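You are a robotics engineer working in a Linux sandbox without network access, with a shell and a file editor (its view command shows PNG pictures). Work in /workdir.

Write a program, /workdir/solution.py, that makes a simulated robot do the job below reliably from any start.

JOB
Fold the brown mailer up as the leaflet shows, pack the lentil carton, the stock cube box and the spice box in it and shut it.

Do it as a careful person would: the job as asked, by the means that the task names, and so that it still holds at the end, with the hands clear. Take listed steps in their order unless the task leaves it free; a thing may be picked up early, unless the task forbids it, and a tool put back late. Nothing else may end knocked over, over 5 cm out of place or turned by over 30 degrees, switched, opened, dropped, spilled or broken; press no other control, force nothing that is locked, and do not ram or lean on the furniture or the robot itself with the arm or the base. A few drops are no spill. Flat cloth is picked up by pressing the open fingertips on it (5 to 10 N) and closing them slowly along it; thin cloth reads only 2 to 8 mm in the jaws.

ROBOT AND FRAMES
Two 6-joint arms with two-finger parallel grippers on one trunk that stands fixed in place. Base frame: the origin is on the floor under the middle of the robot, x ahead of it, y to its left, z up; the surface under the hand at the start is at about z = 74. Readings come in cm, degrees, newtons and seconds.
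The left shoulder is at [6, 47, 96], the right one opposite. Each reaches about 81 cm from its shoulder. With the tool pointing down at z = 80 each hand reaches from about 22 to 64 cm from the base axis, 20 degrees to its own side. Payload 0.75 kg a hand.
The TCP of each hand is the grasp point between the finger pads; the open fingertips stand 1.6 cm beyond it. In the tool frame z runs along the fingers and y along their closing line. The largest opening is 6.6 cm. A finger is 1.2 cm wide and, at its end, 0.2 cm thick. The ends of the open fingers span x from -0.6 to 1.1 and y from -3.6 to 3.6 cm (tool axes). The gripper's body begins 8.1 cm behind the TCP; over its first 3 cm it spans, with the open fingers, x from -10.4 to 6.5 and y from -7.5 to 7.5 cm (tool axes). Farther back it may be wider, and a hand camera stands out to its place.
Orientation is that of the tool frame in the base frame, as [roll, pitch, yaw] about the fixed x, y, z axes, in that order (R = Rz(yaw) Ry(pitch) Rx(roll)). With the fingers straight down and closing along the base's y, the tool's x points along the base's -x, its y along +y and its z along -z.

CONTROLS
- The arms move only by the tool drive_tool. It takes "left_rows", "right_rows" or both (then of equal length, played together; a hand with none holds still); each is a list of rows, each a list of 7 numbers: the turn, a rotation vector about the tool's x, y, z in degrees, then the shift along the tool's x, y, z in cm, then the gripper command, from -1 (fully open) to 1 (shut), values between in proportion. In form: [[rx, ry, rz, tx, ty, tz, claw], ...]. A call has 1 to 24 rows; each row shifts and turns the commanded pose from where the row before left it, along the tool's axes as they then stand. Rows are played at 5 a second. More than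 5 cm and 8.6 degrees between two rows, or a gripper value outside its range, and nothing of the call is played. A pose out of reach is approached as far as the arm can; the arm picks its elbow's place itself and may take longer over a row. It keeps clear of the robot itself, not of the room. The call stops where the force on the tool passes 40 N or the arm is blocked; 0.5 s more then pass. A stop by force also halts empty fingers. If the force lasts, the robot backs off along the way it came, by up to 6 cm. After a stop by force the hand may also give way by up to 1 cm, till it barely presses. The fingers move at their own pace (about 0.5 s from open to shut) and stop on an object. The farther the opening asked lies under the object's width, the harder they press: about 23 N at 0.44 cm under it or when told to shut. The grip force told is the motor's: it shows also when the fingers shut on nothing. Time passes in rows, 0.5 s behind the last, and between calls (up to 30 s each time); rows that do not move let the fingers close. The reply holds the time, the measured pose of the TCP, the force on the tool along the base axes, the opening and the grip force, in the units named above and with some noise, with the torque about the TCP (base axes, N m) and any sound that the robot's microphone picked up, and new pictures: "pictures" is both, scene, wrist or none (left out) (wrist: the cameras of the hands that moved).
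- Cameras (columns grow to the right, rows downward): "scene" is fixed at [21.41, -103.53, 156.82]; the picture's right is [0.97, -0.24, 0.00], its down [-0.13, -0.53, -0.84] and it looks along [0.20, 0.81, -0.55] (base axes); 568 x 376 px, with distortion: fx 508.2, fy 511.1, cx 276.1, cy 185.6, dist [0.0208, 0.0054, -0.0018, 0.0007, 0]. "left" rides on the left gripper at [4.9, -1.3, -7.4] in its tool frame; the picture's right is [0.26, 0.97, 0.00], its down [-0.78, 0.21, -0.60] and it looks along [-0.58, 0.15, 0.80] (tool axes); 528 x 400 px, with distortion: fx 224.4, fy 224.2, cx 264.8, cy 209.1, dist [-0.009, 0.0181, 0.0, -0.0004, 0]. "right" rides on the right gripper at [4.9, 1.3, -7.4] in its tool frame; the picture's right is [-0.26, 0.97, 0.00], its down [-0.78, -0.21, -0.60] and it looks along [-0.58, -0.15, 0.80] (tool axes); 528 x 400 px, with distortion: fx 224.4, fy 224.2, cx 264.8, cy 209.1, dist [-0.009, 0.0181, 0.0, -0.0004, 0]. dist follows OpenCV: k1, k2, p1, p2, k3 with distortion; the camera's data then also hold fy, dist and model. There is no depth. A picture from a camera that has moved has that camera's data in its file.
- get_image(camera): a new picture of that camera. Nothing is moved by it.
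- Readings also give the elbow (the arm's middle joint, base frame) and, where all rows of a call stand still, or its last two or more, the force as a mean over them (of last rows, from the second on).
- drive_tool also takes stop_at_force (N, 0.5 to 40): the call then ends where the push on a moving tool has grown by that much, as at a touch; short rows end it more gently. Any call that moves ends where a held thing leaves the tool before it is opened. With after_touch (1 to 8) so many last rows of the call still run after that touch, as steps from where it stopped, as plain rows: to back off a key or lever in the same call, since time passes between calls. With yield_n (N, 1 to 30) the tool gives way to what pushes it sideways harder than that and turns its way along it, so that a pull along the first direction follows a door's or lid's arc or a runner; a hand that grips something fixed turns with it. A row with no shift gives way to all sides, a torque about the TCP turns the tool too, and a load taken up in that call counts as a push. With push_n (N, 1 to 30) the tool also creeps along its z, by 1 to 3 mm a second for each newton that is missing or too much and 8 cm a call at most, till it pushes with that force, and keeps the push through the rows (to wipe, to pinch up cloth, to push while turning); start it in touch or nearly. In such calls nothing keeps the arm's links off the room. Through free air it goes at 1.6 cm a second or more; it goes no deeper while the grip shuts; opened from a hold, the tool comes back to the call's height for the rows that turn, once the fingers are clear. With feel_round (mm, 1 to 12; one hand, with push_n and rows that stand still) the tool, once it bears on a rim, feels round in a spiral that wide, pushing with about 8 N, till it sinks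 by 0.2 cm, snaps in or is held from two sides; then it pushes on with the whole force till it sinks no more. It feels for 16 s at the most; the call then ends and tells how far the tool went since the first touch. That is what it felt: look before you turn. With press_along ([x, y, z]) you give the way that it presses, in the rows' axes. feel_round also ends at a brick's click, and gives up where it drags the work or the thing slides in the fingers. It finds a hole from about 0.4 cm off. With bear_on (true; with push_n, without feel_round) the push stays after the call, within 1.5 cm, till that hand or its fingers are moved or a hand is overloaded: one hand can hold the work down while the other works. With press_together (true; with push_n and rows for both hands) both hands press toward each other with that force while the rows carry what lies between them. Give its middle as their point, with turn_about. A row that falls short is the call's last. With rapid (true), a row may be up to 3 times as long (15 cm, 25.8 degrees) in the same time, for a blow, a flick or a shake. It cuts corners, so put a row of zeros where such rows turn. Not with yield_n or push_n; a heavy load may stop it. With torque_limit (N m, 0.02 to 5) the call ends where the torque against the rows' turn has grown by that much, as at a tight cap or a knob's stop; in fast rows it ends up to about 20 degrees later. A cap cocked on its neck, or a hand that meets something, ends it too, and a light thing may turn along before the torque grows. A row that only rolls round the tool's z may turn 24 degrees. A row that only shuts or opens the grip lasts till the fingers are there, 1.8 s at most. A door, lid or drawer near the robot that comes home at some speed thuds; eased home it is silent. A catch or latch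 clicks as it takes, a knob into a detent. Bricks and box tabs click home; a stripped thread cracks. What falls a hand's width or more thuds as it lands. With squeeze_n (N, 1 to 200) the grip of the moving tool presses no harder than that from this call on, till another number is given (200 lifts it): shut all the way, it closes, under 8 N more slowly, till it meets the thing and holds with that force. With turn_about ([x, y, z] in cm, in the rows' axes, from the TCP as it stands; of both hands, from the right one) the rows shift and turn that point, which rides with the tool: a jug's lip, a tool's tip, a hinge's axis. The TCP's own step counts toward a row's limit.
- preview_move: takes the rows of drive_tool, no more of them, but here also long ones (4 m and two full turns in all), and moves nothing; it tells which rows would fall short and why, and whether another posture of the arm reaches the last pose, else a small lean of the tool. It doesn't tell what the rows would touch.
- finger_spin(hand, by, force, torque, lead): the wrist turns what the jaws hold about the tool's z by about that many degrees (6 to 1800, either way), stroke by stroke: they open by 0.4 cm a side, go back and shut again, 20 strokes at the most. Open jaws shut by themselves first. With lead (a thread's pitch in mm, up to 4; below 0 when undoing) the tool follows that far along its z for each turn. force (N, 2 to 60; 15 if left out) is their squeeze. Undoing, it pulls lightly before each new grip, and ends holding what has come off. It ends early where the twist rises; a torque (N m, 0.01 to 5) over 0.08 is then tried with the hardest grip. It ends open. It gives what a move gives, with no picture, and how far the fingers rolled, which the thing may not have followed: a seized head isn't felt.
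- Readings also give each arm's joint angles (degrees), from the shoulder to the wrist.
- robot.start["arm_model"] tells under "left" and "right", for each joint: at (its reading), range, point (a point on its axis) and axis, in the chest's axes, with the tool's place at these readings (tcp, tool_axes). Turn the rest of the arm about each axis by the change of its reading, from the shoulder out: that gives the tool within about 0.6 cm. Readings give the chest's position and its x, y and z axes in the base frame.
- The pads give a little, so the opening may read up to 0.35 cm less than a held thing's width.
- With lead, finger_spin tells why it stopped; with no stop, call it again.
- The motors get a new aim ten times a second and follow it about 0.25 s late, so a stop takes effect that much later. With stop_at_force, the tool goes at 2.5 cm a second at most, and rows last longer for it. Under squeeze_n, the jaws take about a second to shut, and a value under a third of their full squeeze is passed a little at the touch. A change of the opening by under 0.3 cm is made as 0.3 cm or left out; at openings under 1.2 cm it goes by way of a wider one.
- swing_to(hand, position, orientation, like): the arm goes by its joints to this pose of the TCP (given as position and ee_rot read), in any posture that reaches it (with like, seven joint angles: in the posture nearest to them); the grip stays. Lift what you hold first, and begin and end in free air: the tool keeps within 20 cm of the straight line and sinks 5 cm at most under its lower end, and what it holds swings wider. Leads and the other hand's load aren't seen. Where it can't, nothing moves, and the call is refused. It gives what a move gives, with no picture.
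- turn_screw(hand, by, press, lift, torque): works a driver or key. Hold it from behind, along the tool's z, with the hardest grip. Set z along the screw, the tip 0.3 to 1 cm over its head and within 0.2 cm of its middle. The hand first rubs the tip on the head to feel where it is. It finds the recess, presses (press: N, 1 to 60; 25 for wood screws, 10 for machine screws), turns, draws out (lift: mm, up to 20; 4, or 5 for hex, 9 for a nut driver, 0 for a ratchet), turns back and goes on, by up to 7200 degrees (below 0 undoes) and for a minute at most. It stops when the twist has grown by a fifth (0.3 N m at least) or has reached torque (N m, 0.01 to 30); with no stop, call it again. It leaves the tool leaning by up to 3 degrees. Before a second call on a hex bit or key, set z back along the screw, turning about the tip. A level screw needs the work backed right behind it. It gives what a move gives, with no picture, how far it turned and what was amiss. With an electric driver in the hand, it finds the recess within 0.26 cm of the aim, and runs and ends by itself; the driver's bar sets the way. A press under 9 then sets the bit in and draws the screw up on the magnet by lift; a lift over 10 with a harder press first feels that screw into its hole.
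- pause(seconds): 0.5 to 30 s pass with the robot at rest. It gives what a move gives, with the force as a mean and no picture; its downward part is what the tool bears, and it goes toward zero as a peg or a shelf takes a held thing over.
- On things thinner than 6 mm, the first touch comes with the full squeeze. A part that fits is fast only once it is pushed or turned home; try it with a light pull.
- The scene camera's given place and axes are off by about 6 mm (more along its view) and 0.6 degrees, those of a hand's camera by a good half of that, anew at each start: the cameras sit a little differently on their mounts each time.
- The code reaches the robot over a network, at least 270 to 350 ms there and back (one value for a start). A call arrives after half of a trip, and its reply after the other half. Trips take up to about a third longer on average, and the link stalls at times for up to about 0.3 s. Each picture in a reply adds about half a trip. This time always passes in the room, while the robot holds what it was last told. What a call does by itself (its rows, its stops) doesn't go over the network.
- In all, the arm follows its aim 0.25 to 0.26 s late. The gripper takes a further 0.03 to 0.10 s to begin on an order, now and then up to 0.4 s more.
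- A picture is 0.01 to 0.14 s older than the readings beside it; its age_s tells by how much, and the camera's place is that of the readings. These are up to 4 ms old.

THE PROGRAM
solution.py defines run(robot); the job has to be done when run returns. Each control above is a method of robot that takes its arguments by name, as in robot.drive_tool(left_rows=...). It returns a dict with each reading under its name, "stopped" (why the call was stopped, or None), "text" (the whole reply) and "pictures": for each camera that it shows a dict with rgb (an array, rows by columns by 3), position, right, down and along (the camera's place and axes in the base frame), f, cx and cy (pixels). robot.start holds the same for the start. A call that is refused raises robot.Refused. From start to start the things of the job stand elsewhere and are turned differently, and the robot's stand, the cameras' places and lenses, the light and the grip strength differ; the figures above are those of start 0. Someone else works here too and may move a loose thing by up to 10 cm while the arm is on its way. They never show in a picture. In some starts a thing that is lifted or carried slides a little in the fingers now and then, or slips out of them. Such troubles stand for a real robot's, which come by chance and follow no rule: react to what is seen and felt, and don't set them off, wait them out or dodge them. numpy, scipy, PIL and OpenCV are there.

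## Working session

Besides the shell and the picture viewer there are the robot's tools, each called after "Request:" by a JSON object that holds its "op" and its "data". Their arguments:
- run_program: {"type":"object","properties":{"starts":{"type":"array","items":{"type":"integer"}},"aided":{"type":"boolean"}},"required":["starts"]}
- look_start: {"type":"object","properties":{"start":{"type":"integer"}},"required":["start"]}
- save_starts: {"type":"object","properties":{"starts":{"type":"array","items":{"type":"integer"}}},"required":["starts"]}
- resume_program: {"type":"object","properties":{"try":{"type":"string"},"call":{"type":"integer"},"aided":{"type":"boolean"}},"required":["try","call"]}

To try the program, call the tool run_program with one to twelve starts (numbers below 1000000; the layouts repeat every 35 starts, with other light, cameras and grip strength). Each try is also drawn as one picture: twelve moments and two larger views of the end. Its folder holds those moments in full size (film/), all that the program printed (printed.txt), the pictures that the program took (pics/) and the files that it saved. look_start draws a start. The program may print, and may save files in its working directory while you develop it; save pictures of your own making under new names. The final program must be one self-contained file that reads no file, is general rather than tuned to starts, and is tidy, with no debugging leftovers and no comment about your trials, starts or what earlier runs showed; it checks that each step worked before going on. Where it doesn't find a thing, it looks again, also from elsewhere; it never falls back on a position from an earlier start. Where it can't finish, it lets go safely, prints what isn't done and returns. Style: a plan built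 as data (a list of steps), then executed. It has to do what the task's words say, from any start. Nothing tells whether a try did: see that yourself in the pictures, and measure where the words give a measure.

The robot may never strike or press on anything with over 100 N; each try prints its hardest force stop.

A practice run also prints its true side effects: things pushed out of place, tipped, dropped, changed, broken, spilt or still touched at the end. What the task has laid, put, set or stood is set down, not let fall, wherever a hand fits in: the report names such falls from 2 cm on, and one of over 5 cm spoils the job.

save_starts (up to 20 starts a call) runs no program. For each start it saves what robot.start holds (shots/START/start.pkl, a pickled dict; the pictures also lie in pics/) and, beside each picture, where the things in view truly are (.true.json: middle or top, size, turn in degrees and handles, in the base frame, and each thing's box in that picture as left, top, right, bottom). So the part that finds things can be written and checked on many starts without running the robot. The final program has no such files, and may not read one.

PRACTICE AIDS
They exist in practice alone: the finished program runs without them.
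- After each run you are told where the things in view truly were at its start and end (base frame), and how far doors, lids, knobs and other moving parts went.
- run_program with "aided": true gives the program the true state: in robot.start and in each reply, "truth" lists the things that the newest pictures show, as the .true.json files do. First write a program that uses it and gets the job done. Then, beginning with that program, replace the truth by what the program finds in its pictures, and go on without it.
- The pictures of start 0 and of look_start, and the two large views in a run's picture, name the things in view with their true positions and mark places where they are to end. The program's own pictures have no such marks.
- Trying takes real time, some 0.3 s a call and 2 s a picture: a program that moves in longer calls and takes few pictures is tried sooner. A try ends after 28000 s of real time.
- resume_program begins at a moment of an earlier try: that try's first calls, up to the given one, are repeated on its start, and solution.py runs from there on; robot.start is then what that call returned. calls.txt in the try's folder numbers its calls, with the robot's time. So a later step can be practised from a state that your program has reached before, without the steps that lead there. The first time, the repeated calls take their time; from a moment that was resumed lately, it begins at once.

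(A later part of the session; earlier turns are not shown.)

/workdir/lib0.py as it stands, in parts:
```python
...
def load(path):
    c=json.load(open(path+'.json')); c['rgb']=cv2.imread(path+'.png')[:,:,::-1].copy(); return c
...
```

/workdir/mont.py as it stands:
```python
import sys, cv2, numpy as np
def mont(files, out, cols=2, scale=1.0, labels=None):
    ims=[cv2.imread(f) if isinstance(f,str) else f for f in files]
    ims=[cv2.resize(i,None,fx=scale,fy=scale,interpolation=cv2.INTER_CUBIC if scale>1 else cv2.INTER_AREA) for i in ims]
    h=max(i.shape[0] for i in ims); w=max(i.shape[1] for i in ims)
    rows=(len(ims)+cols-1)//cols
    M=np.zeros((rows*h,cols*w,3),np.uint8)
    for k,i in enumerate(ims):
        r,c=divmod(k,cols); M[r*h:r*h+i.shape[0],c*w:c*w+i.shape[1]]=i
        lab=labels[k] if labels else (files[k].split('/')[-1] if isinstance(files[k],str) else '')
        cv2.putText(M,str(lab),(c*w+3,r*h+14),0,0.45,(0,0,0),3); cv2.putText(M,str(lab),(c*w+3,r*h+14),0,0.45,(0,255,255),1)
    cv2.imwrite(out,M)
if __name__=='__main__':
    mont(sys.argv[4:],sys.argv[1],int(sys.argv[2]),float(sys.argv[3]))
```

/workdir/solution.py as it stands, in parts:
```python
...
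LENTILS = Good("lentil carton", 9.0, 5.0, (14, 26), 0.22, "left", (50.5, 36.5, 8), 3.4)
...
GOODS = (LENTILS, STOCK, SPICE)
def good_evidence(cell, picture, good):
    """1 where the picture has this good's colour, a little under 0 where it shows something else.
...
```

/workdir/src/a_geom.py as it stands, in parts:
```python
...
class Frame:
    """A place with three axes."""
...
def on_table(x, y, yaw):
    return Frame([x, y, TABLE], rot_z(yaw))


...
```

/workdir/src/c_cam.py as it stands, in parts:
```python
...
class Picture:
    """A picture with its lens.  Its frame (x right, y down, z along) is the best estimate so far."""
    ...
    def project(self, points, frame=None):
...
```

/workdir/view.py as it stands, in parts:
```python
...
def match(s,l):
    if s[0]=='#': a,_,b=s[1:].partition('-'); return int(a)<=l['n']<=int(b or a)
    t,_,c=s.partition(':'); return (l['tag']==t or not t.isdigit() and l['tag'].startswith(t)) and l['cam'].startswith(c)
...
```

```bash
cd /workdir && for r in runs/065_* runs/066_*; do echo $r $(grep -A2 "^17 " $r/dev.txt | tail -1 | cut -c1-200 | sed 's/.*|//') ; awk '/^17 /{f=1} f&&/roll1477|roll147[5-8]/{print "      ",$0; exit}' $r/dev.txt | cut -c1-220; done; grep -n "seat_sides\|slide_box" runs/066_start2/moves.txt | cut -c1-200
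```

```text
runs/065_start0 # 433 STOP stopped in row 8 (right hand): the held thing left the tool; t ['roll_side:1470']
runs/065_start1 # 337 STOP stopped in row 8 (right hand): the held thing left the tool; t ['roll_side:1470']
runs/065_start14 # 360 STOP stopped in row 8 (right hand): the held thing left the tool; t ['roll_side:1470']
runs/065_start2 # 346 STOP stopped in row 4 (right hand): the force on the tool passed it ['roll_side:1470']
runs/065_start31 # 412 heard: click, click
runs/065_start5 # 362 heard: click, click
runs/066_start0 # 392 STOP stopped in row 20 (left hand): the force on the tool passed it ['roll_side:1464']
          [roll1477] [0.5 0.9] 1.9 t0 Lbe=90 Lo=90 Lt=95 Rfe=93 Ro=88 Rt=94 Ri=34 | l [-3.   8.9  5.6] e[ 0.   0.1 -0.3] w0.0 F[-0.  0. 19.] r [-2.5 -8.9  4. ] e[ 0.7 -0.3 -0. ] w3.96 F[-0. -2.  7.]
runs/066_start1 l [-2.9 8.7 5.9] e[ 0.1 -0.1 -0. ] w0.0 F[-1. -1. 19.]
          [roll1477] [0.5 1.1] 3.3 t0 Lt=95 Rfe=92 Ro=88 Rt=93 Ri=28 | l [-2.9  9.   5.6] e[ 0.1  0.2 -0.3] w0.0 F[-0. -1. 18.] r [-2.1 -9.   4.3] e[ 1.1 -0.4  0.3] w3.94 F[-1. -3.  9.]
runs/066_start12 l [-2.9 8.7 6.4] e[ 0.1 -0.1 0.5] w0.0 F[-5. 4. 31.]
          [roll1477] [ 0.2 -0.1] 0.0 t0 Lt=94 Rfe=93 Ro=90 Rt=86 Ri=37 | l [-2.8  8.7  6.4] e[ 0.2 -0.1  0.5] w0.0 F[-5.  3. 28.] r [-3.  -8.9  3.7] e[ 0.3 -0.2 -0.3] w3.91 F[-2. -2.  6.]
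runs/066_start2 l [-2.8 8.6 6.3] e[ 0.2 -0.2 0.4] w0.0 F[-3. 4. 29.]
          [roll1477] [ 0.1 -0.1] -0.3 t0 Li=86 Rbe=94 Ro=90 Rt=84 Ri=37 | l [-2.7  8.6  6.3] e[ 0.3 -0.2  0.4] w0.0 F[-3.  2. 27.] r [-3.  -8.7  3.7] e[ 0.3 -0.1 -0.3] w3.91 F[-0. -0.  5.]
runs/066_start31 l [-2.8 8.7 6.4] e[ 0.2 -0.1 0.5] w0.0 F[-6. 5. 33.]
          [roll1477] [ 0.2 -0.2] -0.1 t0 Lt=94 Li=86 Rfe=92 Ro=90 Rt=76 Ri=39 | l [-2.7  8.6  6.4] e[ 0.3 -0.2  0.5] w0.0 F[-6.  3. 31.] r [-2.9 -8.8  4. ] e[ 0.3 -0.2  0. ] w3.93 F[-0. -0.  6.]
runs/066_start34 l [-2.9 8.7 6.1] e[ 0.1 -0.1 0.2] w0.0 F[-2. 1. 22.]
          [roll1477] [0.5 7. ] -5.4 t0 Lt=95 Rfe=90 Ro=44 | l [-3.5  9.5  4.5] e[-0.5  0.7 -1.4] w0.0 F[ 2. -0.  3.] r [-3.4 -9.   3. ] e[-0.1 -0.3 -1. ] w3.88 F[-3. -4.  2.]
runs/066_start7 l [-2.9 8.7 6.4] e[ 0.1 -0.1 0.5] w0.0 F[-5. 6. 32.]
          [roll1477] [ 0.3 -0.1] 0.4 t0 Lt=94 Ro=90 Rt=85 Ri=40 | l [-2.9  8.6  6.4] e[ 0.1 -0.2  0.5] w0.0 F[-6.  3. 29.] r [-3.  -8.9  3.5] e[ 0.3 -0.3 -0.5] w3.92 F[-4. -4.  6.]
runs/066_start9 l [-2.8 8.7 6. ] e[ 0.2 -0.1 0.1] w0.0 F[ 0. -2. 22.]
          [roll1477] [1.  7.3] -4.6 t0 Lbe=90 Li=85 Rfe=91 Ro=46 Ri=19 | l [-3.4  9.5  4.6] e[-0.4  0.7 -1.3] w0.0 F[1. 0. 3.] r [-3.2 -8.9  3.4] e[ 0.  -0.2 -0.6] w3.86 F[ 0. -1.  3.]
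170:#353 slide_box:1516 l [-3.   8.7  7. ] e[-0.  -0.1 -0. ] r0 w0.0 F[ 2. -0.  3.] r [ -3.  -13.1   1.5] e[-0.  -0.1 -0.1] r0 w0.0 F[-6. -4.  3.]
171:#354 slide_box:1517 l [-3.1  8.5  6.1] e[-0.1 -0.3  0.3] r1 w0.0 F[-2.  1. 10.] r [ -2.7 -12.9   0.5] e[0.3 0.1 0.1] r0 w0.0 F[-4. -3.  8.]
172:#355 slide_box:1519 l [-3.   8.4  6.1] e[ 0.  -0.4  0.3] r1 w0.0 F[ 5. -4.  2.] r [ -2.3 -13.3   0.5] e[ 0.7 -0.3  0.1] r1 w0.0 F[-6. -8.  9.]
173:#356 slide_box:1520 l [-5.2 18.9 12.8] e[-0.2  0.1 -0. ] r0 w0.0 F[ 6. -2. -4.] r [ -5.  -23.1   7.5] e[-0.  -0.1  0.1] r0 w0.0 F[ 5.  5. -4.]
199:#417 seat_sides:1504 l [-2.9  8.5  6. ] e[ 0.1 -0.3  0.1] r0 w0.0 F[-1. -2. 16.] r [-2.9 -8.7  6.4] e[0.1 0.1 0.5] r1 w0.0 F[-5. -6. 19.]
200:#418 seat_sides:1505 l [-5.  18.8 12.7] e[ 0.  -0.  -0.2] r0 w0.0 F[ 6. -2. -4.] r [ -4.9 -18.7  12.9] e[0.1 0.1 0. ] r0 w0.0 F[ 6.  5. -3.]
203:#426 slide_box:1516 l [-3.   8.7  7.1] e[ 0.  -0.1  0.1] r0 w0.0 F[1. 0. 2.] r [-2.9 -8.9  7. ] e[ 0.1 -0.1  0. ] r0 w0.0 F[1. 2. 3.]
204:#427 slide_box:1517 l [-2.9  8.6  6. ] e[ 0.1 -0.2  0.2] r0 w0.0 F[ 0. -2.  9.] r [-2.9 -8.7  6.4] e[0.1 0.1 0.6] r1 w0.0 F[-3. -4. 13.]
205:#428 slide_box:1519 l [-3.1  8.9  5.7] e[-0.1  0.1 -0.1] r0 w0.0 F[-4.  4.  5.] r [-3.  -8.3  6.4] e[-0.   0.5  0.6] r1 w0.0 F[6. 6. 2.]
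206:#429 slide_box:1520 l [-4.9 18.8 12.8] e[ 0.1  0.  -0. ] r0 w0.0 F[ 4. -3. -4.] r [ -4.8 -18.7  12.8] e[0.2 0.1 0. ] r0 w0.0 F[ 5.  4. -3.]
294:#630 slide_box:1516 l [-2.9  8.8  7. ] e[ 0.1 -0.   0. ] r0 w0.0 F[2. 0. 3.] r [-3.1 -8.7  7.1] e[-0.1  0.1  0.1] r0 w0.0 F[1. 0. 3.]
295:#631 slide_box:1517 l [-2.8  8.6  6.4] e[ 0.2 -0.2  0.6] r1 w0.0 F[-2.  3. 14.] r [-3.1 -8.5  6. ] e[-0.1  0.3  0.2] r1 w0.0 F[0. 1. 9.]
296:#632 slide_box:1519 l [-2.9  8.6  6.2] e[ 0.1 -0.2  0.4] r1 w0.0 F[ 4. -4.  2.] r [-3.5 -8.2  6. ] e[-0.5  0.6  0.2] r1 w0.0 F[-5. -1.  6.]
297:#633 slide_box:1520 l [-4.9 18.8 12.8] e[ 0.1  0.  -0. ] r0 w0.0 F[ 5. -4. -3.] r [ -4.9 -18.8  12.8] e[0.1 0.  0. ] r0 w0.0 F[ 5.  4. -2.]
```

```bash
cd /workdir && for r in 066_start2 066_start7; do awk '/^25 /{f=1} f' runs/$r/dev.txt | cut -c1-220; grep "fold_wing\|lift_off" runs/$r/moves.txt | tail -21 | cut -c1-200; done
```

```text
25 crease the tuck flap #561
  try
  look [38.3  1.9] -0.8 q[0.78] err [-0.  0.] -0.1 lid=1/1
26 fold the left wing in #578
  try
  look [38.3  1.9] -0.8 q[0.77] err [0. 0.] -0.1 Lw=92/94
27 fold the right wing in #594
  try
  look [37.6  1.5] -5.3 q[0.76] err [-0.1  0. ] -0.3 Rw=41/38
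  try
  look [37.6  1.5] -5.3 q[0.77] err [-0.   0.1] -0.2 Rw=92/93
28 set the box straight #629
  try
  look [38.3  1.1] -1.1 q[0.75] err [-0.   0.1] 0.0
29 shut the lid #640
  try
  look [38.5  0.9] -0.9 q[0.87] err [0.  0.1] 0.1 lid=109/91 flap=90/88
  try
  look [38.5  0.9] -0.9 q[0.87] lid=108/91 flap=90/88
  try
  look [38.5  0.9] -0.9 q[0.87] lid=107/91 flap=90/88 Rw=88/93
FAILED at 29 shut the lid: it does not look right
#183 lift_off:1301 l [ 4.8 10.3  2.8] e[-0.8 -0.1 -0.3] r1 w0.18 F[ 4. -2.  4.] r [ -4.1 -24.1  11.1] e[-0.1 -0.1  0.1] r0 w4.97 F[ 5.  2. -2.]
#227 lift_off:1301 l [-4.  24.1 11. ] e[-0.   0.1  0. ] r0 w3.59 F[ 6. -3. -2.] r [ -4.6 -10.8   2.9] e[ 0.9 -0.4 -0.3] r2 w0.18 F[-6. -1. 11.]
#252 lift_off:1301 l [-1.5 17.9 12.4] e[-0.  -0.1 -0. ] r0 w3.59 F[ 7. -4. -3.]
#276 lift_off:1301 r [ -1.4 -18.2  12.4] e[ 0.1 -0.2 -0. ] r0 w3.61 F[ 7.  5. -3.]
#296 lift_off:1301 r [ -1.9 -18.6  12.5] e[-0.1 -0.1  0. ] r0 w0.0 F[ 6.  5. -1.]
#344 lift_off:1301 r [ -1.8 -18.5  12.3] e[ 0.  -0.  -0.1] r0 w0.0 F[ 7.  4. -2.]
#580 fold_wing:1566 r [-0.3 -1.2  2.8] e[ 0. -0.  0.] r0 w0.0 F[-4. -8.  3.]
#581 fold_wing:1567 r [-0.2 -1.1  2.2] e[ 0.1  0.1 -0. ] r0 w0.0 F[-2.  1. 20.]
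#584 fold_wing:1570 l [ 5.3  5.9 10.5] e[0.3 0.3 0. ] r0 w0.0 F[-6.  4.  4.] r [-0.3 -1.2  2.2] e[ 0. -0. -0.] r0 w0.0 F[-0. -1. 21.]
#586 fold_wing:1574 l [-3.  22.  13.9] e[-0.  -0.  -0.1] r0 w0.0 F[ 5. -3. -4.] r [-0.2 -1.2  2.2] e[ 0.1 -0.  -0. ] r0 w0.0 F[ 1. -1. 20.]
#587 lift_off:1301 r [ -8.  -18.9  15.1] e[-0.   0.1  0.1] r0 w0.0 F[ 3.  6. -1.]
#599 fold_wing:1566 l [-0.4  1.3  2.9] e[-0.1  0.1  0.1] r0 w0.0 F[-4.  8.  2.]
#600 fold_wing:1567 l [-0.4  1.2  2.2] e[-0.1 -0.  -0.1] r0 w0.0 F[ 3. -4. 23.]
#603 fold_wing:1570 l [-0.2  1.3  2.2] e[ 0.1  0.1 -0. ] r0 w0.0 F[-1.  2. 22.] r [ 8.  -8.  10.5] e[ 2.8 -2.5  0. ] r4 w0.0 F[ -4. -13.   5.]
#605 fold_wing:1574 l [-1.   0.9  2.2] e[-0.7 -0.3 -0.1] r1 w0.0 F[-2.  0. 23.] r [ -3.1 -22.   14. ] e[-0.1  0.  -0. ] r0 w0.0 F[ 6.  2. -3.]
#606 lift_off:1301 l [-7.9 19.  15.1] e[0.1 0.  0.1] r0 w0.0 F[ 4. -5. -2.]
#616 fold_wing:1566 l [-0.3  1.2  2.7] e[ 0.   0.  -0.1] r0 w0.0 F[-6.  7.  2.]
#617 fold_wing:1567 l [-0.2  1.1  2.2] e[ 0.1 -0.1 -0. ] r0 w0.0 F[-1.  3. 18.]
#619 fold_wing:1570 l [-0.2  1.2  2.2] e[ 0.1 -0.  -0.1] r0 w0.0 F[-1.  2. 19.] r [ 5.2 -5.9 10.5] e[ 0.3 -0.3  0. ] r0 w0.0 F[-4. -5.  2.]
#621 fold_wing:1574 l [-0.2  1.1  2.2] e[ 0.1 -0.1 -0.1] r0 w0.0 F[-1.  2. 19.] r [ -3.  -21.9  14. ] e[-0.   0.1  0. ] r0 w0.0 F[ 5.  4. -2.]
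#622 lift_off:1301 l [-7.9 18.9 15. ] e[ 0.1 -0.1  0. ] r0 w0.0 F[ 5. -5. -2.]
25 crease the tuck flap #568
  try
  look [38.7  1.3] -3.8 q[0.75] err [-0.1 -0.1] -0.1 lid=2 Li=90/85
26 fold the left wing in #585
  try
  look [38.8  1.3] -3.9 q[0.78] err [0. 0.] -0.1 Li=90/85 Lw=92/94
27 fold the right wing in #606
  try
  look [38.3  1.1] -6.4 q[0.64] err [-0.1 -0.1] -0.0 flap=60/50 Rw=38/26
  try
  look [38.4  1.2] -6.4 q[0.76] err [ 0. -0.] 0.0 flap=60/50 Rw=96/97
28 set the box straight #639
  try
  look [38.5  0.8] -3.1 q[0.75] err [ 0. -0.] -0.1 flap=60/50
29 shut the lid #650
  try
  look [38.9  0.5] -3.4 q[0.86] err [ 0.1 -0.1] -0.3 lid=110/91 flap=90/88
  try
  look [38.9  0.5] -3.4 q[0.87] lid=87/91 flap=88/88
end #676
done
#203 lift_off:1301 l [ 4.9 10.3  3.1] e[-0.6 -0.1  0. ] r1 w0.17 F[3. 1. 9.] r [ -4.  -24.1  11.2] e[ 0.  -0.1  0.2] r0 w5.05 F[ 7.  2. -3.]
#240 lift_off:1301 l [-3.9 23.8 11. ] e[ 0.1 -0.2 -0. ] r0 w3.58 F[ 5. -3. -4.] r [ -4.7 -10.7   2.9] e[ 0.8 -0.3 -0.3] r2 w0.17 F[-6.  0. 13.]
#264 lift_off:1301 l [-1.5 18.2 12.4] e[ 0.   0.2 -0.1] r0 w3.58 F[ 6. -4. -2.]
#285 lift_off:1301 r [ -1.4 -18.   12.5] e[ 0.1 -0.   0. ] r0 w3.6 F[ 7.  6. -2.]
#300 lift_off:1301 r [ -1.8 -18.5  12.4] e[ 0. -0. -0.] r0 w0.0 F[ 7.  5. -4.]
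#346 lift_off:1301 r [ -1.7 -18.6  12.4] e[ 0.1 -0.1 -0. ] r0 w0.0 F[ 7.  4. -2.]
#592 fold_wing:1566 r [-0.3 -1.2  2.7] e[ 0.   0.  -0.1] r0 w0.0 F[ -4. -10.   2.]
#593 fold_wing:1567 r [-0.3 -1.   2.2] e[ 0.   0.2 -0.1] r0 w0.0 F[ 3.  7. 20.]
#596 fold_wing:1570 l [ 5.4  5.8 10.5] e[0.5 0.2 0.1] r0 w0.0 F[-5.  4.  3.] r [-0.3 -1.1  2.2] e[ 0.   0.1 -0.1] r0 w0.0 F[-0. -1. 19.]
#598 fold_wing:1574 l [-3.  22.1 14. ] e[0.  0.1 0. ] r0 w0.0 F[ 6. -3. -3.] r [-0.3 -1.1  2.2] e[ 0.   0.1 -0.1] r0 w0.0 F[ 0. -1. 20.]
#599 lift_off:1301 r [ -8.  -19.   15.2] e[ 0.  -0.   0.2] r0 w0.0 F[ 2.  7. -2.]
#608 fold_wing:1566 l [-0.3  1.2  2.9] e[-0.  -0.   0.1] r0 w0.0 F[-5.  6.  3.]
#609 fold_wing:1567 l [-0.2  1.2  2.2] e[ 0.1  0.  -0. ] r0 w0.0 F[-3.  3. 21.]
#612 fold_wing:1570 l [-0.1  1.5  2.2] e[ 0.3  0.3 -0. ] r1 w0.0 F[ 0. -0. 22.] r [ 7.7 -7.6 10.3] e[ 2.4 -2.1 -0.2] r3 w0.0 F[ -3. -10.   3.]
#614 fold_wing:1574 l [-0.5  1.1  2.2] e[-0.2 -0.1 -0. ] r1 w0.0 F[-0. -1. 22.] r [ -3.  -22.1  14.1] e[-0.  -0.1  0.1] r0 w0.0 F[ 5.  4. -2.]
#615 lift_off:1301 l [-7.9 18.8 15. ] e[ 0.1 -0.2 -0. ] r0 w0.0 F[ 3. -4. -3.]
#626 fold_wing:1566 l [-0.2  1.2  2.8] e[ 0.1 -0.  -0. ] r0 w0.0 F[ 1. -1. -6.]
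#627 fold_wing:1567 l [-0.2  1.2  2.2] e[ 0.1 -0.  -0. ] r0 w0.0 F[ 1. -1. 19.]
#629 fold_wing:1570 l [-0.3  1.2  2.2] e[ 0. -0. -0.] r0 w0.0 F[ 0. -1. 20.] r [ 5.6 -5.8 10.5] e[ 0.4 -0.3 -0. ] r0 w0.0 F[-4. -6.  3.]
#631 fold_wing:1574 l [-0.3  1.2  2.2] e[ 0.  0. -0.] r0 w0.0 F[-1. -0. 21.] r [ -2.9 -21.8  14. ] e[0.1 0.2 0. ] r0 w0.0 F[ 5.  4. -2.]
#632 lift_off:1301 l [-8.  18.8 15.1] e[-0.  -0.2  0.1] r0 w0.0 F[ 4. -5. -3.]
```

```bash
cd /workdir && grep "lift_edge" runs/066_start34/moves.txt | head -34 | cut -c1-200; echo; grep "lift_edge" runs/066_start2/moves.txt | head -8 | cut -c1-200; grep -n "def lift_edge" solution.py
```

```text
#83 lift_edge:1352 r [ -0.  -19.8   0.8] e[-0.  -0.1 -0.1] r0 w6.2 F[-6. -4.  2.]
#84 lift_edge:1353 r [  0.2 -19.7   0.4] e[0.2 0.  0.1] r1 w6.16 F[-0. -0. 11.]
#85 lift_edge:1355 r [  0.1 -19.9   0.4] e[ 0.1 -0.2  0. ] r0 w6.2 F[ 3.  1. 16.]
#86 lift_edge:1360 r [  0.3 -19.4   0.3] e[ 0.3 -0.8 -0. ] r1 w6.16 F[-0. -6. 26.]
#87 lift_edge:1362 r [  0.3 -19.4   0.3] e[ 0.3 -0.7 -0. ] r1 w6.04 F[-1. -6. 26.]
#88 lift_edge:1364 r [  0.1 -17.1   1. ] e[ 0.1  0.8 -1.7] r3 w1.2 F[ 0. -1.  8.]
#89 lift_edge:1366 r [ -0.2 -17.8   2.9] e[-0.2  0.1 -0.2] r1 w1.8 F[ 6.  6. -5.]
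#90 lift_edge:1367 r [ -0.2 -19.3  12. ] e[-0.2  0.1 -0. ] r0 w6.6 F[-0.  0. -4.]
#98 lift_edge:1352 r [ -0.  -19.7   0.9] e[-0.  0.  0.] r0 w6.2 F[-5. -3.  2.]
#99 lift_edge:1353 r [  0.2 -19.6   0.4] e[0.2 0.1 0.1] r0 w6.16 F[-4. -2. 12.]
#100 lift_edge:1355 r [  0.  -19.9   0.4] e[ 0.  -0.1  0. ] r0 w6.2 F[ 1. -0. 18.]
#101 lift_edge:1360 r [  0.1 -19.2   0.2] e[ 0.1 -0.5 -0.1] r1 w6.2 F[-6. -7. 25.]
#102 lift_edge:1362 r [  0.1 -19.2   0.2] e[ 0.1 -0.5 -0.1] r1 w6.08 F[-4. -7. 23.]
#103 lift_edge:1364 r [  0.4 -17.3   1.3] e[ 0.4  0.6 -1.3] r3 w2.32 F[-2. -5. 14.]
#104 lift_edge:1366 r [ -0.  -17.9   3. ] e[-0.  -0.  -0.1] r0 w2.92 F[ 7.  7. -4.]
#105 lift_edge:1367 r [  0.1 -19.5  12. ] e[ 0.1 -0.1 -0. ] r0 w6.6 F[-0.  1. -4.]
#112 lift_edge:1352 r [ -0.1 -19.9   0.8] e[-0.1 -0.1 -0.1] r0 w6.2 F[-6. -4.  1.]
#113 lift_edge:1353 r [  0.1 -19.7   0.4] e[0.1 0.1 0.1] r0 w6.16 F[-4. -4. 12.]
#114 lift_edge:1355 r [  0.  -19.9   0.4] e[ 0.  -0.1  0. ] r0 w6.2 F[ 2. -0. 15.]
#115 lift_edge:1360 r [  0.  -19.1   0.2] e[ 0.  -0.4 -0.1] r1 w6.24 F[-7. -7. 24.]
#116 lift_edge:1362 r [  0.1 -19.1   0.2] e[ 0.1 -0.4 -0.1] r1 w6.16 F[-5. -7. 25.]
#117 lift_edge:1364 r [  0.2 -17.1   1.3] e[ 0.2  0.8 -1.4] r3 w2.2 F[-3. -5. 16.]
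#118 lift_edge:1366 r [ -0.1 -17.8   3. ] e[-0.1  0.1 -0.2] r1 w2.8 F[ 7.  8. -4.]
#119 lift_edge:1367 r [ -0.  -19.4  12. ] e[-0.  -0.1 -0. ] r0 w6.6 F[-0. -0. -4.]
#126 lift_edge:1352 r [ -0.1 -19.8   0.8] e[-0.1 -0.1 -0.1] r0 w6.2 F[-6. -4.  1.]
#127 lift_edge:1353 r [  0.1 -19.8   0.4] e[ 0.1 -0.   0.1] r0 w6.16 F[-4. -3. 15.]
#128 lift_edge:1355 r [  0.  -19.9   0.4] e[ 0.  -0.1  0. ] r0 w6.2 F[-1. -0. 15.]
#129 lift_edge:1360 r [ -0.  -19.    0.2] e[-0.  -0.4 -0. ] r1 w6.24 F[-3. -5. 24.]
#130 lift_edge:1362 r [  0.  -19.1   0.2] e[ 0.  -0.4 -0. ] r1 w6.16 F[-6. -8. 26.]
#131 lift_edge:1364 r [  0.5 -17.7   2.4] e[ 0.5  0.2 -0.2] r2 w5.6 F[-10. -13.  29.]
#132 lift_edge:1366 r [  0.  -18.1   3.1] e[ 0.  -0.2 -0. ] r0 w6.24 F[ 7.  7. -5.]
#133 lift_edge:1367 r [  0.1 -19.5  12. ] e[ 0.1 -0.1 -0. ] r0 w6.6 F[ 0. -1. -4.]
#140 lift_edge:1352 r [ -8.6 -12.9   0.9] e[-0.  -0.1  0. ] r0 w6.2 F[-4. -4.  2.]
#141 lift_edge:1353 r [ -8.4 -12.7   0.4] e[0.2 0.2 0.1] r0 w6.16 F[-0. -2. 12.]

#105 lift_edge:1352 r [ -0.  -19.8   0.9] e[-0.  0. -0.] r0 w6.21 F[-2. -1. -4.]
#106 lift_edge:1353 r [  0.2 -19.7   0.2] e[ 0.2  0.1 -0.1] r0 w6.21 F[-1. -1.  7.]
#107 lift_edge:1355 r [ -0.1 -19.8   0.2] e[-0.1 -0.  -0. ] r0 w6.19 F[-1.  1. 16.]
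#108 lift_edge:1360 r [ -0.  -19.    0.1] e[-0.  -0.4 -0. ] r1 w6.21 F[-5. -5. 24.]
#109 lift_edge:1362 r [  0.  -19.1   0.1] e[ 0.  -0.5 -0.1] r1 w6.0 F[-6. -6. 25.]
#110 lift_edge:1364 r [  0.4 -17.8   2.2] e[ 0.4  0.  -0.3] r1 w5.77 F[-11. -11.  28.]
#111 lift_edge:1366 r [  0.  -17.9   3. ] e[ 0.  -0.1 -0. ] r0 w6.37 F[ 7.  8. -5.]
#112 lift_edge:1367 r [ -0.1 -19.5  12.1] e[-0.1 -0.1  0.1] r0 w6.37 F[ 1. -1. -3.]
1341:def lift_edge(cell, name, x, y, rock):
```

```bash
cd /workdir && cat > t16.py <<'E'
import glob,re,sys
for r in sorted(glob.glob('runs/%s*'%sys.argv[1])):
    try: L=[l for l in open(r+'/moves.txt') if 'lift_edge' in l]
    except OSError: continue
    out=[]
    rows=[]
    for l in L:
        m=re.match(r'#(\d+) lift_edge:(\d+) (\w) \[(.*?)\] e\[(.*?)\] r\d+ w([\d.]+) F\[(.*?)\]',l)
        rows.append((int(m[2]),m[3],[float(x) for x in m[4].split()],[float(x) for x in m[5].split()],float(m[6]),[float(x) for x in m[7].split()]))
    first=min(x[0] for x in rows); groups=[]
    for x in rows:
        if x[0]==first: groups.append([])
        groups[-1].append(x)
    s=''
    for g in groups:
        k=max(i for i,x in enumerate(g) if x[5][2]>19 and x[4]>5.9 and x[2][2]<0.8) if any(x[5][2]>19 and x[4]>5.9 and x[2][2]<0.8 for x in g) else 3
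        p=g[k-1]; edge=21.97 if abs(p[2][0])<3 else 15.03
        s+=f" {p[1]}{edge-abs(p[2][1])-p[4]/2:+.2f}/{g[k][4]:.1f}{'ok' if g[-3][4]>4.5 else 'BAD'}"
    print(r[5:],s)
E
python3 t16.py 066
```

```text
066_start0  r-0.55/6.2BAD r-0.92/6.1ok r-0.38/6.1BAD r-0.94/6.1ok l+0.06/6.1ok l-0.96/6.1ok
066_start1  r-0.24/6.1ok r-0.38/6.3ok l-0.02/6.0ok l-0.13/6.0ok
066_start12  r-0.25/6.1ok r-0.16/6.2ok l+0.07/6.1ok l+0.14/6.0ok
066_start2  r-0.14/6.0ok r-0.07/6.3ok l-0.14/6.2BAD l-0.03/6.1ok l-0.07/6.1ok
066_start31  r-1.03/6.2ok r-0.97/6.2ok l-0.25/6.1BAD l+0.03/6.2ok
066_start34  r-0.51/6.0BAD r-0.33/6.1BAD r-0.25/6.2BAD r-0.15/6.2ok r-0.09/5.9ok l-1.03/6.1ok l-0.97/6.2ok
066_start7  r-0.46/6.1BAD r-1.00/6.2ok r-1.05/6.0ok r-0.06/5.9ok l-0.04/6.2ok l+0.02/6.1ok
066_start9  r-0.43/6.1BAD r-1.01/6.2ok r-1.11/6.2ok r-0.97/6.1ok r-0.38/6.1BAD r+0.03/6.0ok l+0.06/6.0ok l-0.19/6.4ok
```

```bash
cd /workdir && awk '/^19 /{f=1} f' runs/066_start12/dev.txt | cut -c1-250; echo; awk '/^22 /{f=1} f' runs/066_start31/dev.txt | cut -c1-200
```

```text
19 slide the box between the hands #412
  try
  look [38.6  0.8] -2.3 q[0.79] err [-0.1  0.1] -0.3 Rt=90/81 Ri=90/98
20 pack the lentil carton #423
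  try
  lenti s [50.4 36.9] 8 s0.44 err [-0.   0.2] 1
  lenti l [50.2 36.5] 8 s0.50 err [-0.3 -0.1] -0
  lenti l [50.4 36.7] 8 s0.56 err [-0.1  0. ] 0
  lenti l [50.3 36.7] 8 s0.57 err [-0.2  0. ] 1
  lenti l [38.1  6.1] 67 s0.33 in [-0.8  5.4] 69 err [-1.  2.] 69
  inside q[0.95] err [-0.   0.1] 0.6 le 0.3..10.5
  try
  lenti s [36.5 10. ] 85 s0.00 err [-2.8  5.8] 87
  lenti l [39.   3.8] -1 s0.40 err [-0.1 -0.4] 1
  lenti l [37.1  5.9] 74 s0.35 err [-2.   1.7] 76
  lenti l [32.9  3.6] 2 s0.47 err [-4.8 -0.1] 0
  FAILED: the lentil carton is no longer where it was
   [fail] [-1.2 -0.4] 4.5 t0 Lt=94 Li=85 Rt=82 Ri=98 | l [-1.8  4.5  3.2] e[ 0.1 -0.   0.1] w6.58 F[ 7. -8. -1.] r [ -6.5 -21.   15. ] e[ 0. -0. -0.] w6.6 F[-0.  0. -0.]
  try
  lenti s [36.  -0.4] -77 s0.14 err [-1.7 -4.3] -79
  lenti l [37.5  3.5] 5 s0.27 err [-0.1 -0.4] 3
  lenti l [35.5 -0.4] -87 s0.09 err [-2.2 -4.3] -89
  lenti l [36.4  3.8] 4 s0.33 err [-1.1 -0.2] 2
  FAILED: the lentil carton is not to be seen
   [fail] [-1.3 -0.3] 4.5 t0 Lt=94 Li=85 Rt=82 | l [-11.4  14.9  22. ] e[-0.1  0.  -0. ] w6.6 F[-3.  5. -1.] r [ -6.9 -26.1  22.4] e[-0. -0.  0.] w6.6 F[ 4.  3. -0.]
  try
  lenti s [35.5  0. ] -81 s0.14 err [-2.2 -3.9] -83
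  lenti l [37.5  3.6] 3 s0.22 err [-0.1 -0.4] 1
  lenti l [35.4 -0.4] -87 s0.09 err [-2.3 -4.2] -89
  lenti l [36.6  4. ] 4 s0.35 err [-1.   0.1] 2
  FAILED: the lentil carton is not to be seen
   [fail] [-1.3 -0.3] 4.5 t0 Lt=94 Li=85 Rt=82 | l [-11.4  14.9  22. ] e[-0.1  0.  -0. ] w6.6 F[-4.  4.  0.] r [ -7.2 -31.5  29.8] e[-0.1 -0.2  0. ] w6.6 F[5. 2. 1.]
FAILED at 20 pack the lentil carton: the lentil carton is not to be seen

22 make room between them #510
  try
  lenti r [39.3  4.1] -1 s0.40 err [-0.1  0.1] 1
  stock r [39.  -2.8] -1 s0.61 in [ 0.2 -3.4] 1 err [ 0.2 -0.1] 1
  inside q[0.98] err [ 0.1 -0. ] 0.2 le 0.9..6.0 st -5.7..-1.1
  lenti r [39.4  5.6] -3 s0.45 in [0.4 4.8] -2 err [0.1 0.1] -0
  stock r [39.3 -5.2] -2 s0.59 in [ 0.6 -6. ] -0 err [ 0.2 -0. ] 1
  inside q[0.97] err [ 0.1 -0. ] 0.1 le 2.1..7.4 st -8.3..-3.7
23 pack the spice box #536
  try
  spice s [ 58.5 -25. ] -41 s-0.12 err [ 0.1 -2.6] -41
  spice r [ 58.5 -22.4] -0 s0.56 err [0.1 0.1] -0
  spice r [ 58.4 -22.5] -0 s0.60 err [ 0.  -0.1] -0
  spice r [ 58.4 -22.5] -0 s0.60 err [-0.  -0.1] -0
  spice r [39.5 -0.1] -2 s0.64 in [ 0.6 -0.8] -0 err [0.1 0.1] 0
  inside q[0.96] err [ 0. -0.] 0.3 sp -3.1..1.4
24 make room for the wings #562
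  try
  lenti r [39.4  5.7] -3 s0.42 in [0.5 4.9] -2 err [-0. -0.] 1
  stock r [39.2 -4. ] -3 s0.53 in [ 0.5 -4.7] -1 err [ 0.1 -0.2] -0
  spice r [39.4  0.7] -2 s0.62 in [ 0.6 -0. ] -0 err [0.1 0. ] 1
  inside q[0.99] err [-0.  -0.1] 0.5 le 2.3..7.6 st -7.1..-2.4 sp -2.3..2.2
  try
  lenti l [38.7  6.6] 46 s0.32 in [-0.3  5.4] 48 err [-1.   1.4] 48
  stock l [39.2 -4.5] -3 s0.53 in [ 0.6 -5.6] -1 err [-0.  -0.3] -1
  spice l [39.5  0.4] -2 s0.58 in [ 0.7 -0.7] -0 err [0.  0.1] -0
  inside q[0.98] err [-0.1  0.1] -0.2 le 0.4..10.4 st -7.9..-3.3 sp -2.9..1.6
  try
  lenti l [38.7  6.6] 46 s0.31 in [0.  5.4] 47 err [-0.7  1.4] 47
  stock l [39.2 -4.4] -2 s0.51 in [ 0.6 -5.6] -1 err [ 0.  -0.3] -1
  spice l [39.3  0.5] -1 s0.57 in [ 0.7 -0.7] -0 err [0.1 0.1] -0
  inside q[0.99] err [-0.   0.1] -0.1 le 0.4..10.4 st -7.9..-3.3 sp -3.0..1.6
  lenti r [39.2  7.3] 28 s0.45 in [0.5 6.4] 28 err [-0.2  1.5] 29
  stock r [39.4 -3.6] -1 s0.55 in [ 0.6 -4.5] -1 err [ 0.1 -0.1] 0
  spice r [39.4  1. ] -1 s0.59 in [0.7 0.1] -1 err [ 0.1 -0. ] -0
  inside q[0.98] err [0. 0.] 0.5 le 2.1..10.7 st -6.8..-2.2 sp -2.2..2.4
FAILED at 24 make room for the wings: it does not look right
```

```bash
cd /workdir && cat > t17.py <<'E'
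# montage of look_inside pictures with evidence for lentils
import sys,pickle,glob,numpy as np,cv2
from mont import mont
from dry import *
ims=[];labs=[]
for d in sys.argv[1:]:
    L=[l for l in pickle.load(open(glob.glob('runs/'+d)[0]+'/log.pkl','rb')) if l['by']=='look_inside']
    for l in L[:1]+L[-1:]:
        rgb=cv2.imdecode(l['data']['rgb'],1); pic=Picture({**l['data'],'rgb':rgb},Frame(*l['frame']))
        class C: box=Frame(*l['result'][:2]); angles=l['result'][2]
        ev=good_evidence(C,pic,LENTILS)
        ims+= [np.ascontiguousarray(rgb[...,::-1]), cv2.cvtColor((np.clip(ev*200+50,0,255)).astype(np.uint8),cv2.COLOR_GRAY2BGR)]; labs+=[f"{d} #{l['n']}",'']
mont(ims,'v/a.png',4,0.62,labs)
E
python3 t17.py 066_start12 066_start31 066_start2 066_start7
```

```text
(no output)
```

View /workdir/v/a.png

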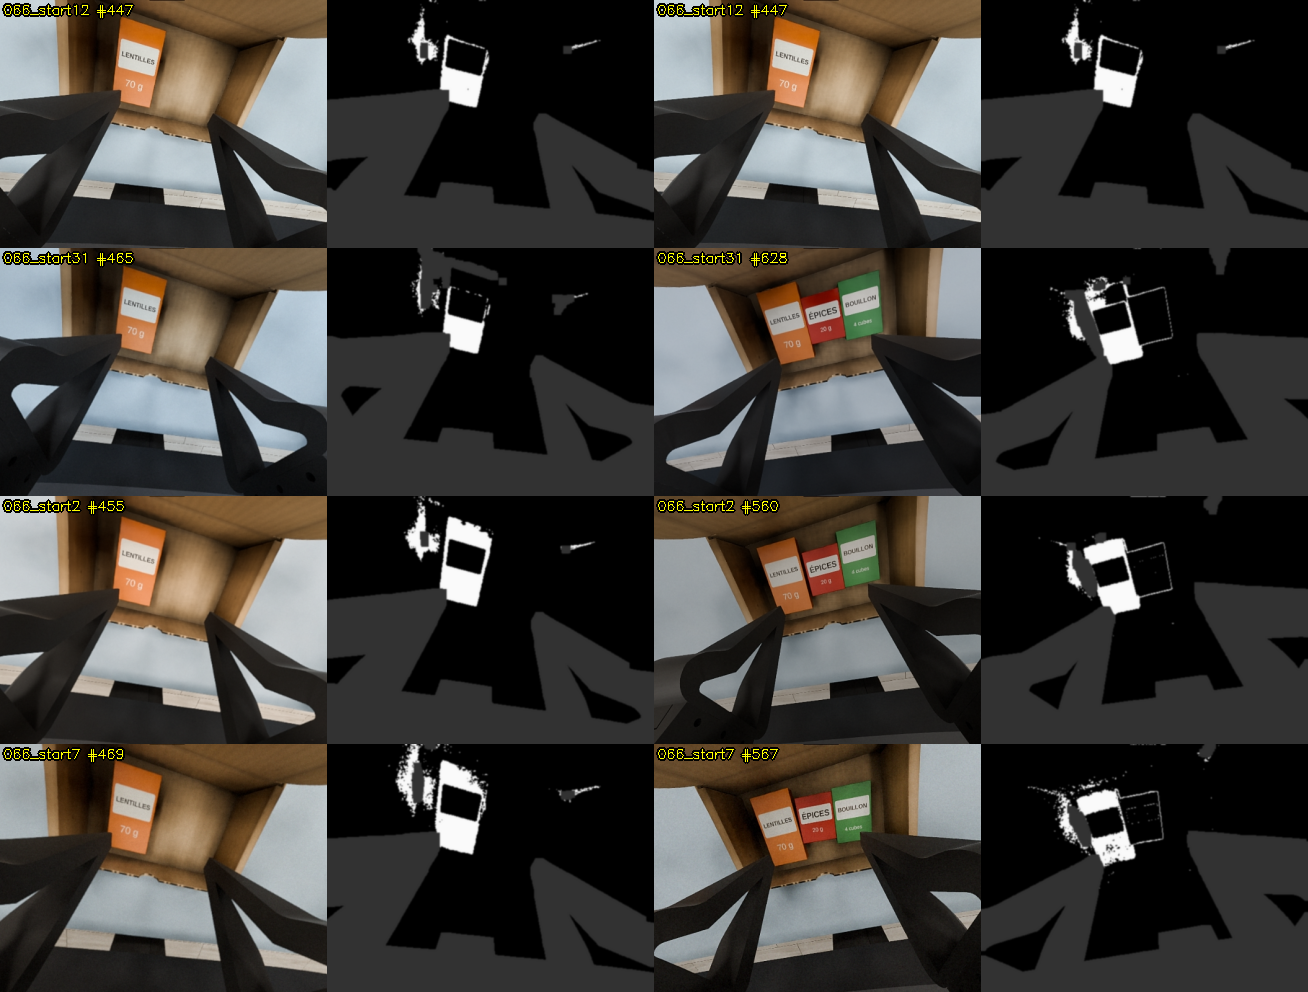

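```bash
cd /workdir && cat > t18.py <<'E'
import sys,pickle,glob,numpy as np,cv2
from mont import mont
from dry import *
rows={g:[] for g in GOODS}
for d in sorted(glob.glob('runs/06[56]*')):
    L=[l for l in pickle.load(open(d+'/log.pkl','rb')) if l['by']=='look_inside' and all(g.name in l['truth'] for g in GOODS)]
    for l in L[:1]:
        rgb=cv2.imdecode(l['data']['rgb'],1); pic=Picture({**l['data'],'rgb':rgb},Frame(*l['frame']))
        for g in GOODS:
            t=l['truth'][g.name]; f=Frame(*l['gauge'])@on_table(*t['centre'][:2],t['yaw']+90)
            x,y=np.meshgrid(np.arange(6,-6,-0.05),np.arange(4,-4,-0.05),indexing='ij')
            px=pic.project(f.out(np.stack([x,y,0*x+2.1],-1)))
            im=cv2.remap(rgb,px[...,0].astype(np.float32),px[...,1].astype(np.float32),1)
            rows[g].append(im[...,::-1].copy())
n=min(8,len(rows[LENTILS]))
cv2.imwrite('v/a.png',np.vstack([np.hstack(rows[g][:n]) for g in GOODS]))
for g in GOODS:
    for im in rows[g][:n]:
        hsv=cv2.cvtColor(im,cv2.COLOR_BGR2HSV); w=(hsv[...,1]<70)&(hsv[...,2]>110); 
        k,lab,st,c=cv2.connectedComponentsWithStats(cv2.morphologyEx(w.astype(np.uint8),cv2.MORPH_CLOSE,np.ones((9,9),np.uint8)))
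        i=min(range(1,k),key=lambda i:np.hypot(c[i][0]-80,c[i][1]-110)+1e3*(st[i,4]<800))
        print(g.name[:5],'x',round(6-st[i,1]*.05,2),round(6-(st[i,1]+st[i,3])*.05,2),'y',round(4-st[i,0]*.05,2),round(4-(st[i,0]+st[i,2])*.05,2),'label',np.median(im[(lab==i)&w],axis=0)[::-1],'far',im[120-int(g.length*9),80][::-1],'near',im[120+int(g.length*9),80][::-1])
E
python3 t18.py
```

```text
lenti x 2.45 -0.55 y 2.35 -2.1 label [201. 199. 190.] far [159  80  13] near [212 135  83]
lenti x 2.75 -0.25 y 2.25 -2.2 label [237. 228. 215.] far [211 118  61] near [251 162 108]
lenti x 2.35 -0.6 y 2.25 -2.2 label [219. 211. 198.] far [197 114  62] near [219 147 108]
lenti x 2.45 -0.5 y 2.35 -2.1 label [189. 193. 192.] far [154  77   8] near [203 133  88]
lenti x 2.4 -0.55 y 2.2 -2.2 label [191. 187. 178.] far [173  86  10] near [211 137  90]
lenti x 2.5 -0.45 y 2.25 -2.15 label [200. 198. 189.] far [163  83  21] near [214 136  87]
lenti x 2.75 -0.25 y 2.3 -2.2 label [253. 244. 230.] far [216 117  51] near [255 169 108]
lenti x 2.55 -0.45 y 2.2 -2.25 label [215. 213. 205.] far [196 102  15] near [230 153 107]Traceback (most recent call last):
  File "/workdir/t18.py", line 21, in <module>
    i=min(range(1,k),key=lambda i:np.hypot(c[i][0]-80,c[i][1]-110)+1e3*(st[i,4]<800))
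ValueError: min() iterable argument is empty
```

View /workdir/v/a.png

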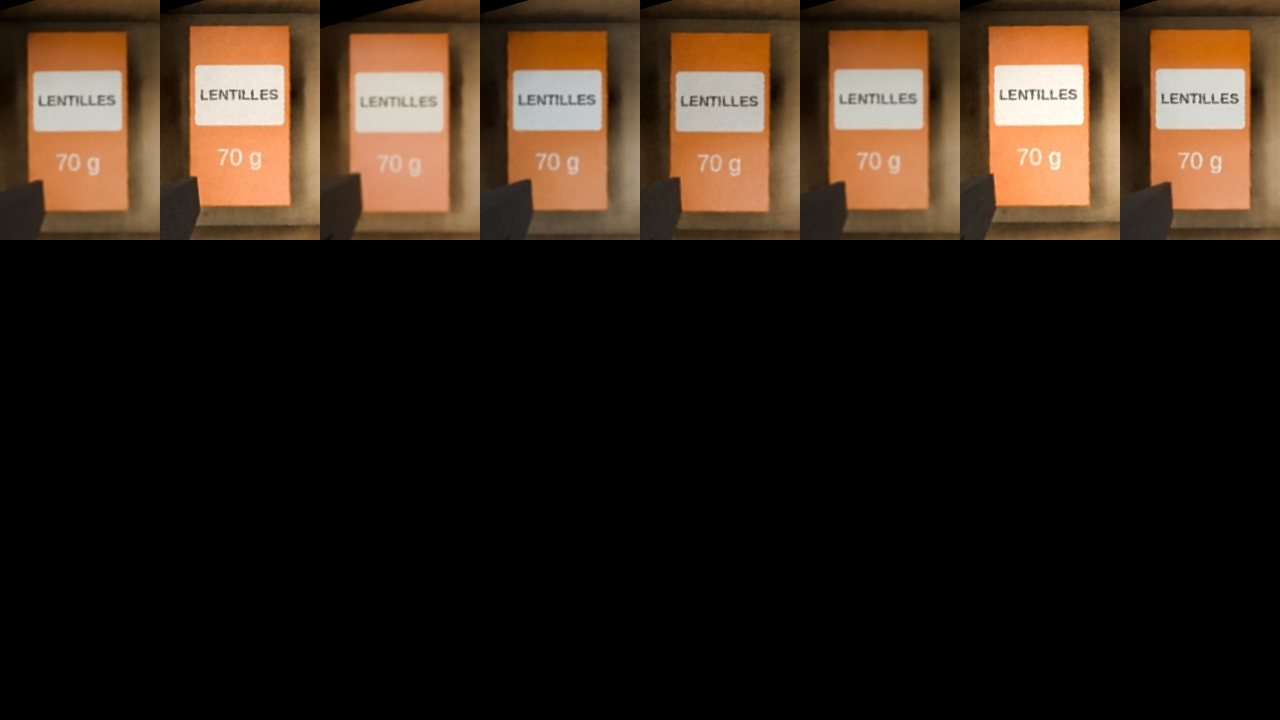

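```bash
cd /workdir && for r in 066_start1 066_start2 066_start7 066_start31 066_start0; do echo $r; awk '/^22 /{f=1} /^23 /{f=0} f&&/inside/' runs/$r/dev.txt; grep "make_gap" runs/$r/moves.txt | sed -n 3,5p | sed 's/ l \[.*F\[[^]]*\] r/ r/' | cut -c1-150; done; grep -n "def make_gap" solution.py; awk '/^10 /{f=1} /^11 /{f=0} f' runs/066_start1/dev.txt | cut -c1-260
```

```text
066_start1
  inside q[0.95] err [ 0.1 -0.3] -0.0 le 1.0..6.0 st -5.7..-1.1
  inside q[0.97] err [-0.  -0.2] -0.1 le 2.0..7.1 st -8.9..-4.4
#503 make_gap:1238 r [ 0.6 -0.3  0.7] e[-0.1 -0.2 -0.1] r1 w0.0 F[-5. -7.  5.]
#506 make_gap:1242 r [0.5 1.5 0.8] e[ 0.1 -0.   0. ] r0 w0.0 F[ -4. -10.   3.]
#510 make_gap:1242 r [ 0.7 -2.8  0.8] e[-0.1 -0.   0. ] r0 w0.0 F[0. 2. 2.]
066_start2
  inside q[0.97] err [-0.  -0.1] 0.1 le 0.9..6.0 st -5.6..-1.1
  inside q[0.98] err [0.1 0. ] 0.1 le 2.2..7.3 st -8.3..-3.8
#501 make_gap:1238 r [ 0.5 -0.2  0.6] e[-0.2 -0.1 -0.2] r1 w0.0 F[-4. -7.  4.]
#507 make_gap:1242 r [0.7 1.4 0.7] e[ 0.  -0.1 -0.1] r0 w0.0 F[ 4.  6. -3.]
#513 make_gap:1242 r [ 0.7 -2.7  0.8] e[-0.   0.1 -0. ] r0 w0.0 F[ 3.  4. -4.]
066_start7
  inside q[0.97] err [-0.  -0.2] -0.1 le 1.1..6.1 st -5.7..-1.1
  inside q[0.94] err [ 0.  -0.1] 0.0 le 2.1..7.3 st -8.7..-4.0
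#503 make_gap:1238 r [ 0.7 -0.   0.8] e[ 0.  0. -0.] r0 w0.0 F[1. 1. 2.]
#509 make_gap:1242 r [0.6 1.5 0.8] e[ 0.1 -0.   0. ] r0 w0.0 F[-4. -9.  3.]
#515 make_gap:1242 r [ 0.6 -2.8  0.8] e[-0.  -0.1 -0. ] r0 w0.0 F[ 2.  4. -3.]
066_start31
  inside q[0.98] err [ 0.1 -0. ] 0.2 le 0.9..6.0 st -5.7..-1.1
  inside q[0.97] err [ 0.1 -0. ] 0.1 le 2.1..7.4 st -8.3..-3.7
#521 make_gap:1238 r [ 0.6 -0.2  0.6] e[-0.1 -0.1 -0.2] r0 w0.0 F[-4. -6.  4.]
#527 make_gap:1242 r [0.6 1.5 0.6] e[-0.1 -0.  -0.2] r0 w0.0 F[-1. -5.  1.]
#531 make_gap:1242 r [ 0.5 -2.8  0.8] e[-0. -0. -0.] r0 w0.0 F[-2. -4.  3.]
066_start0
  inside q[0.99] err [-0.2 -0.2] 0.2 le 0.9..6.0 st -5.7..-1.1
  inside q[0.98] err [-0.2 -0.1] 0.3 le 2.1..7.4 st -7.9..-3.4
#535 make_gap:1238 r [ 0.6 -0.4  0.7] e[-0.1 -0.2 -0.1] r0 w0.0 F[-4. -5.  3.]
#537 make_gap:1242 r [0.8 1.6 0.8] e[-0.1  0.   0. ] r0 w0.0 F[-4. -9.  3.]
#541 make_gap:1242 r [ 0.7 -2.7  0.8] e[ 0.1  0.  -0. ] r0 w0.0 F[-4. -6.  2.]
1230:def make_gap(cell):
10 slide the blank outward #185
  try
  FAILED: a pose was out of reach
   [fail] [ 0. -0.] -0.1 t0 | l [-2.5 12.1  0.5] e[0. 0. 0.] w4.96 F[-2.  4. 10.] r [ -2.3 -11.9   0.4] e[0. 0. 0.] w5.0 F[-0. -2.  6.]
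  look [35.2  1. ] 31.8 q[0.8] err [ 0.1 -0.1] 0.2
  try
  FAILED: a pose was out of reach
   [fail] [-0.1  0.1] -0.2 t0 | l [-2.5 12.   0.9] e[0. 0. 0.] w4.96 F[0. 0. 2.] r [ -2.7 -12.    0.6] e[0. 0. 0.] w5.0 F[-2. -2.  3.]
  look [35.2  0.9] 31.2 q[0.81] err [-0.  -0.1] -0.3
  try
  look [40.1  3.7] 10.6 q[0.81] err [ 0.  -0.1] -0.0
  try
  look [41.8  3.7] 3.5 q[0.86] err [-0.  -0.1] -0.1
```

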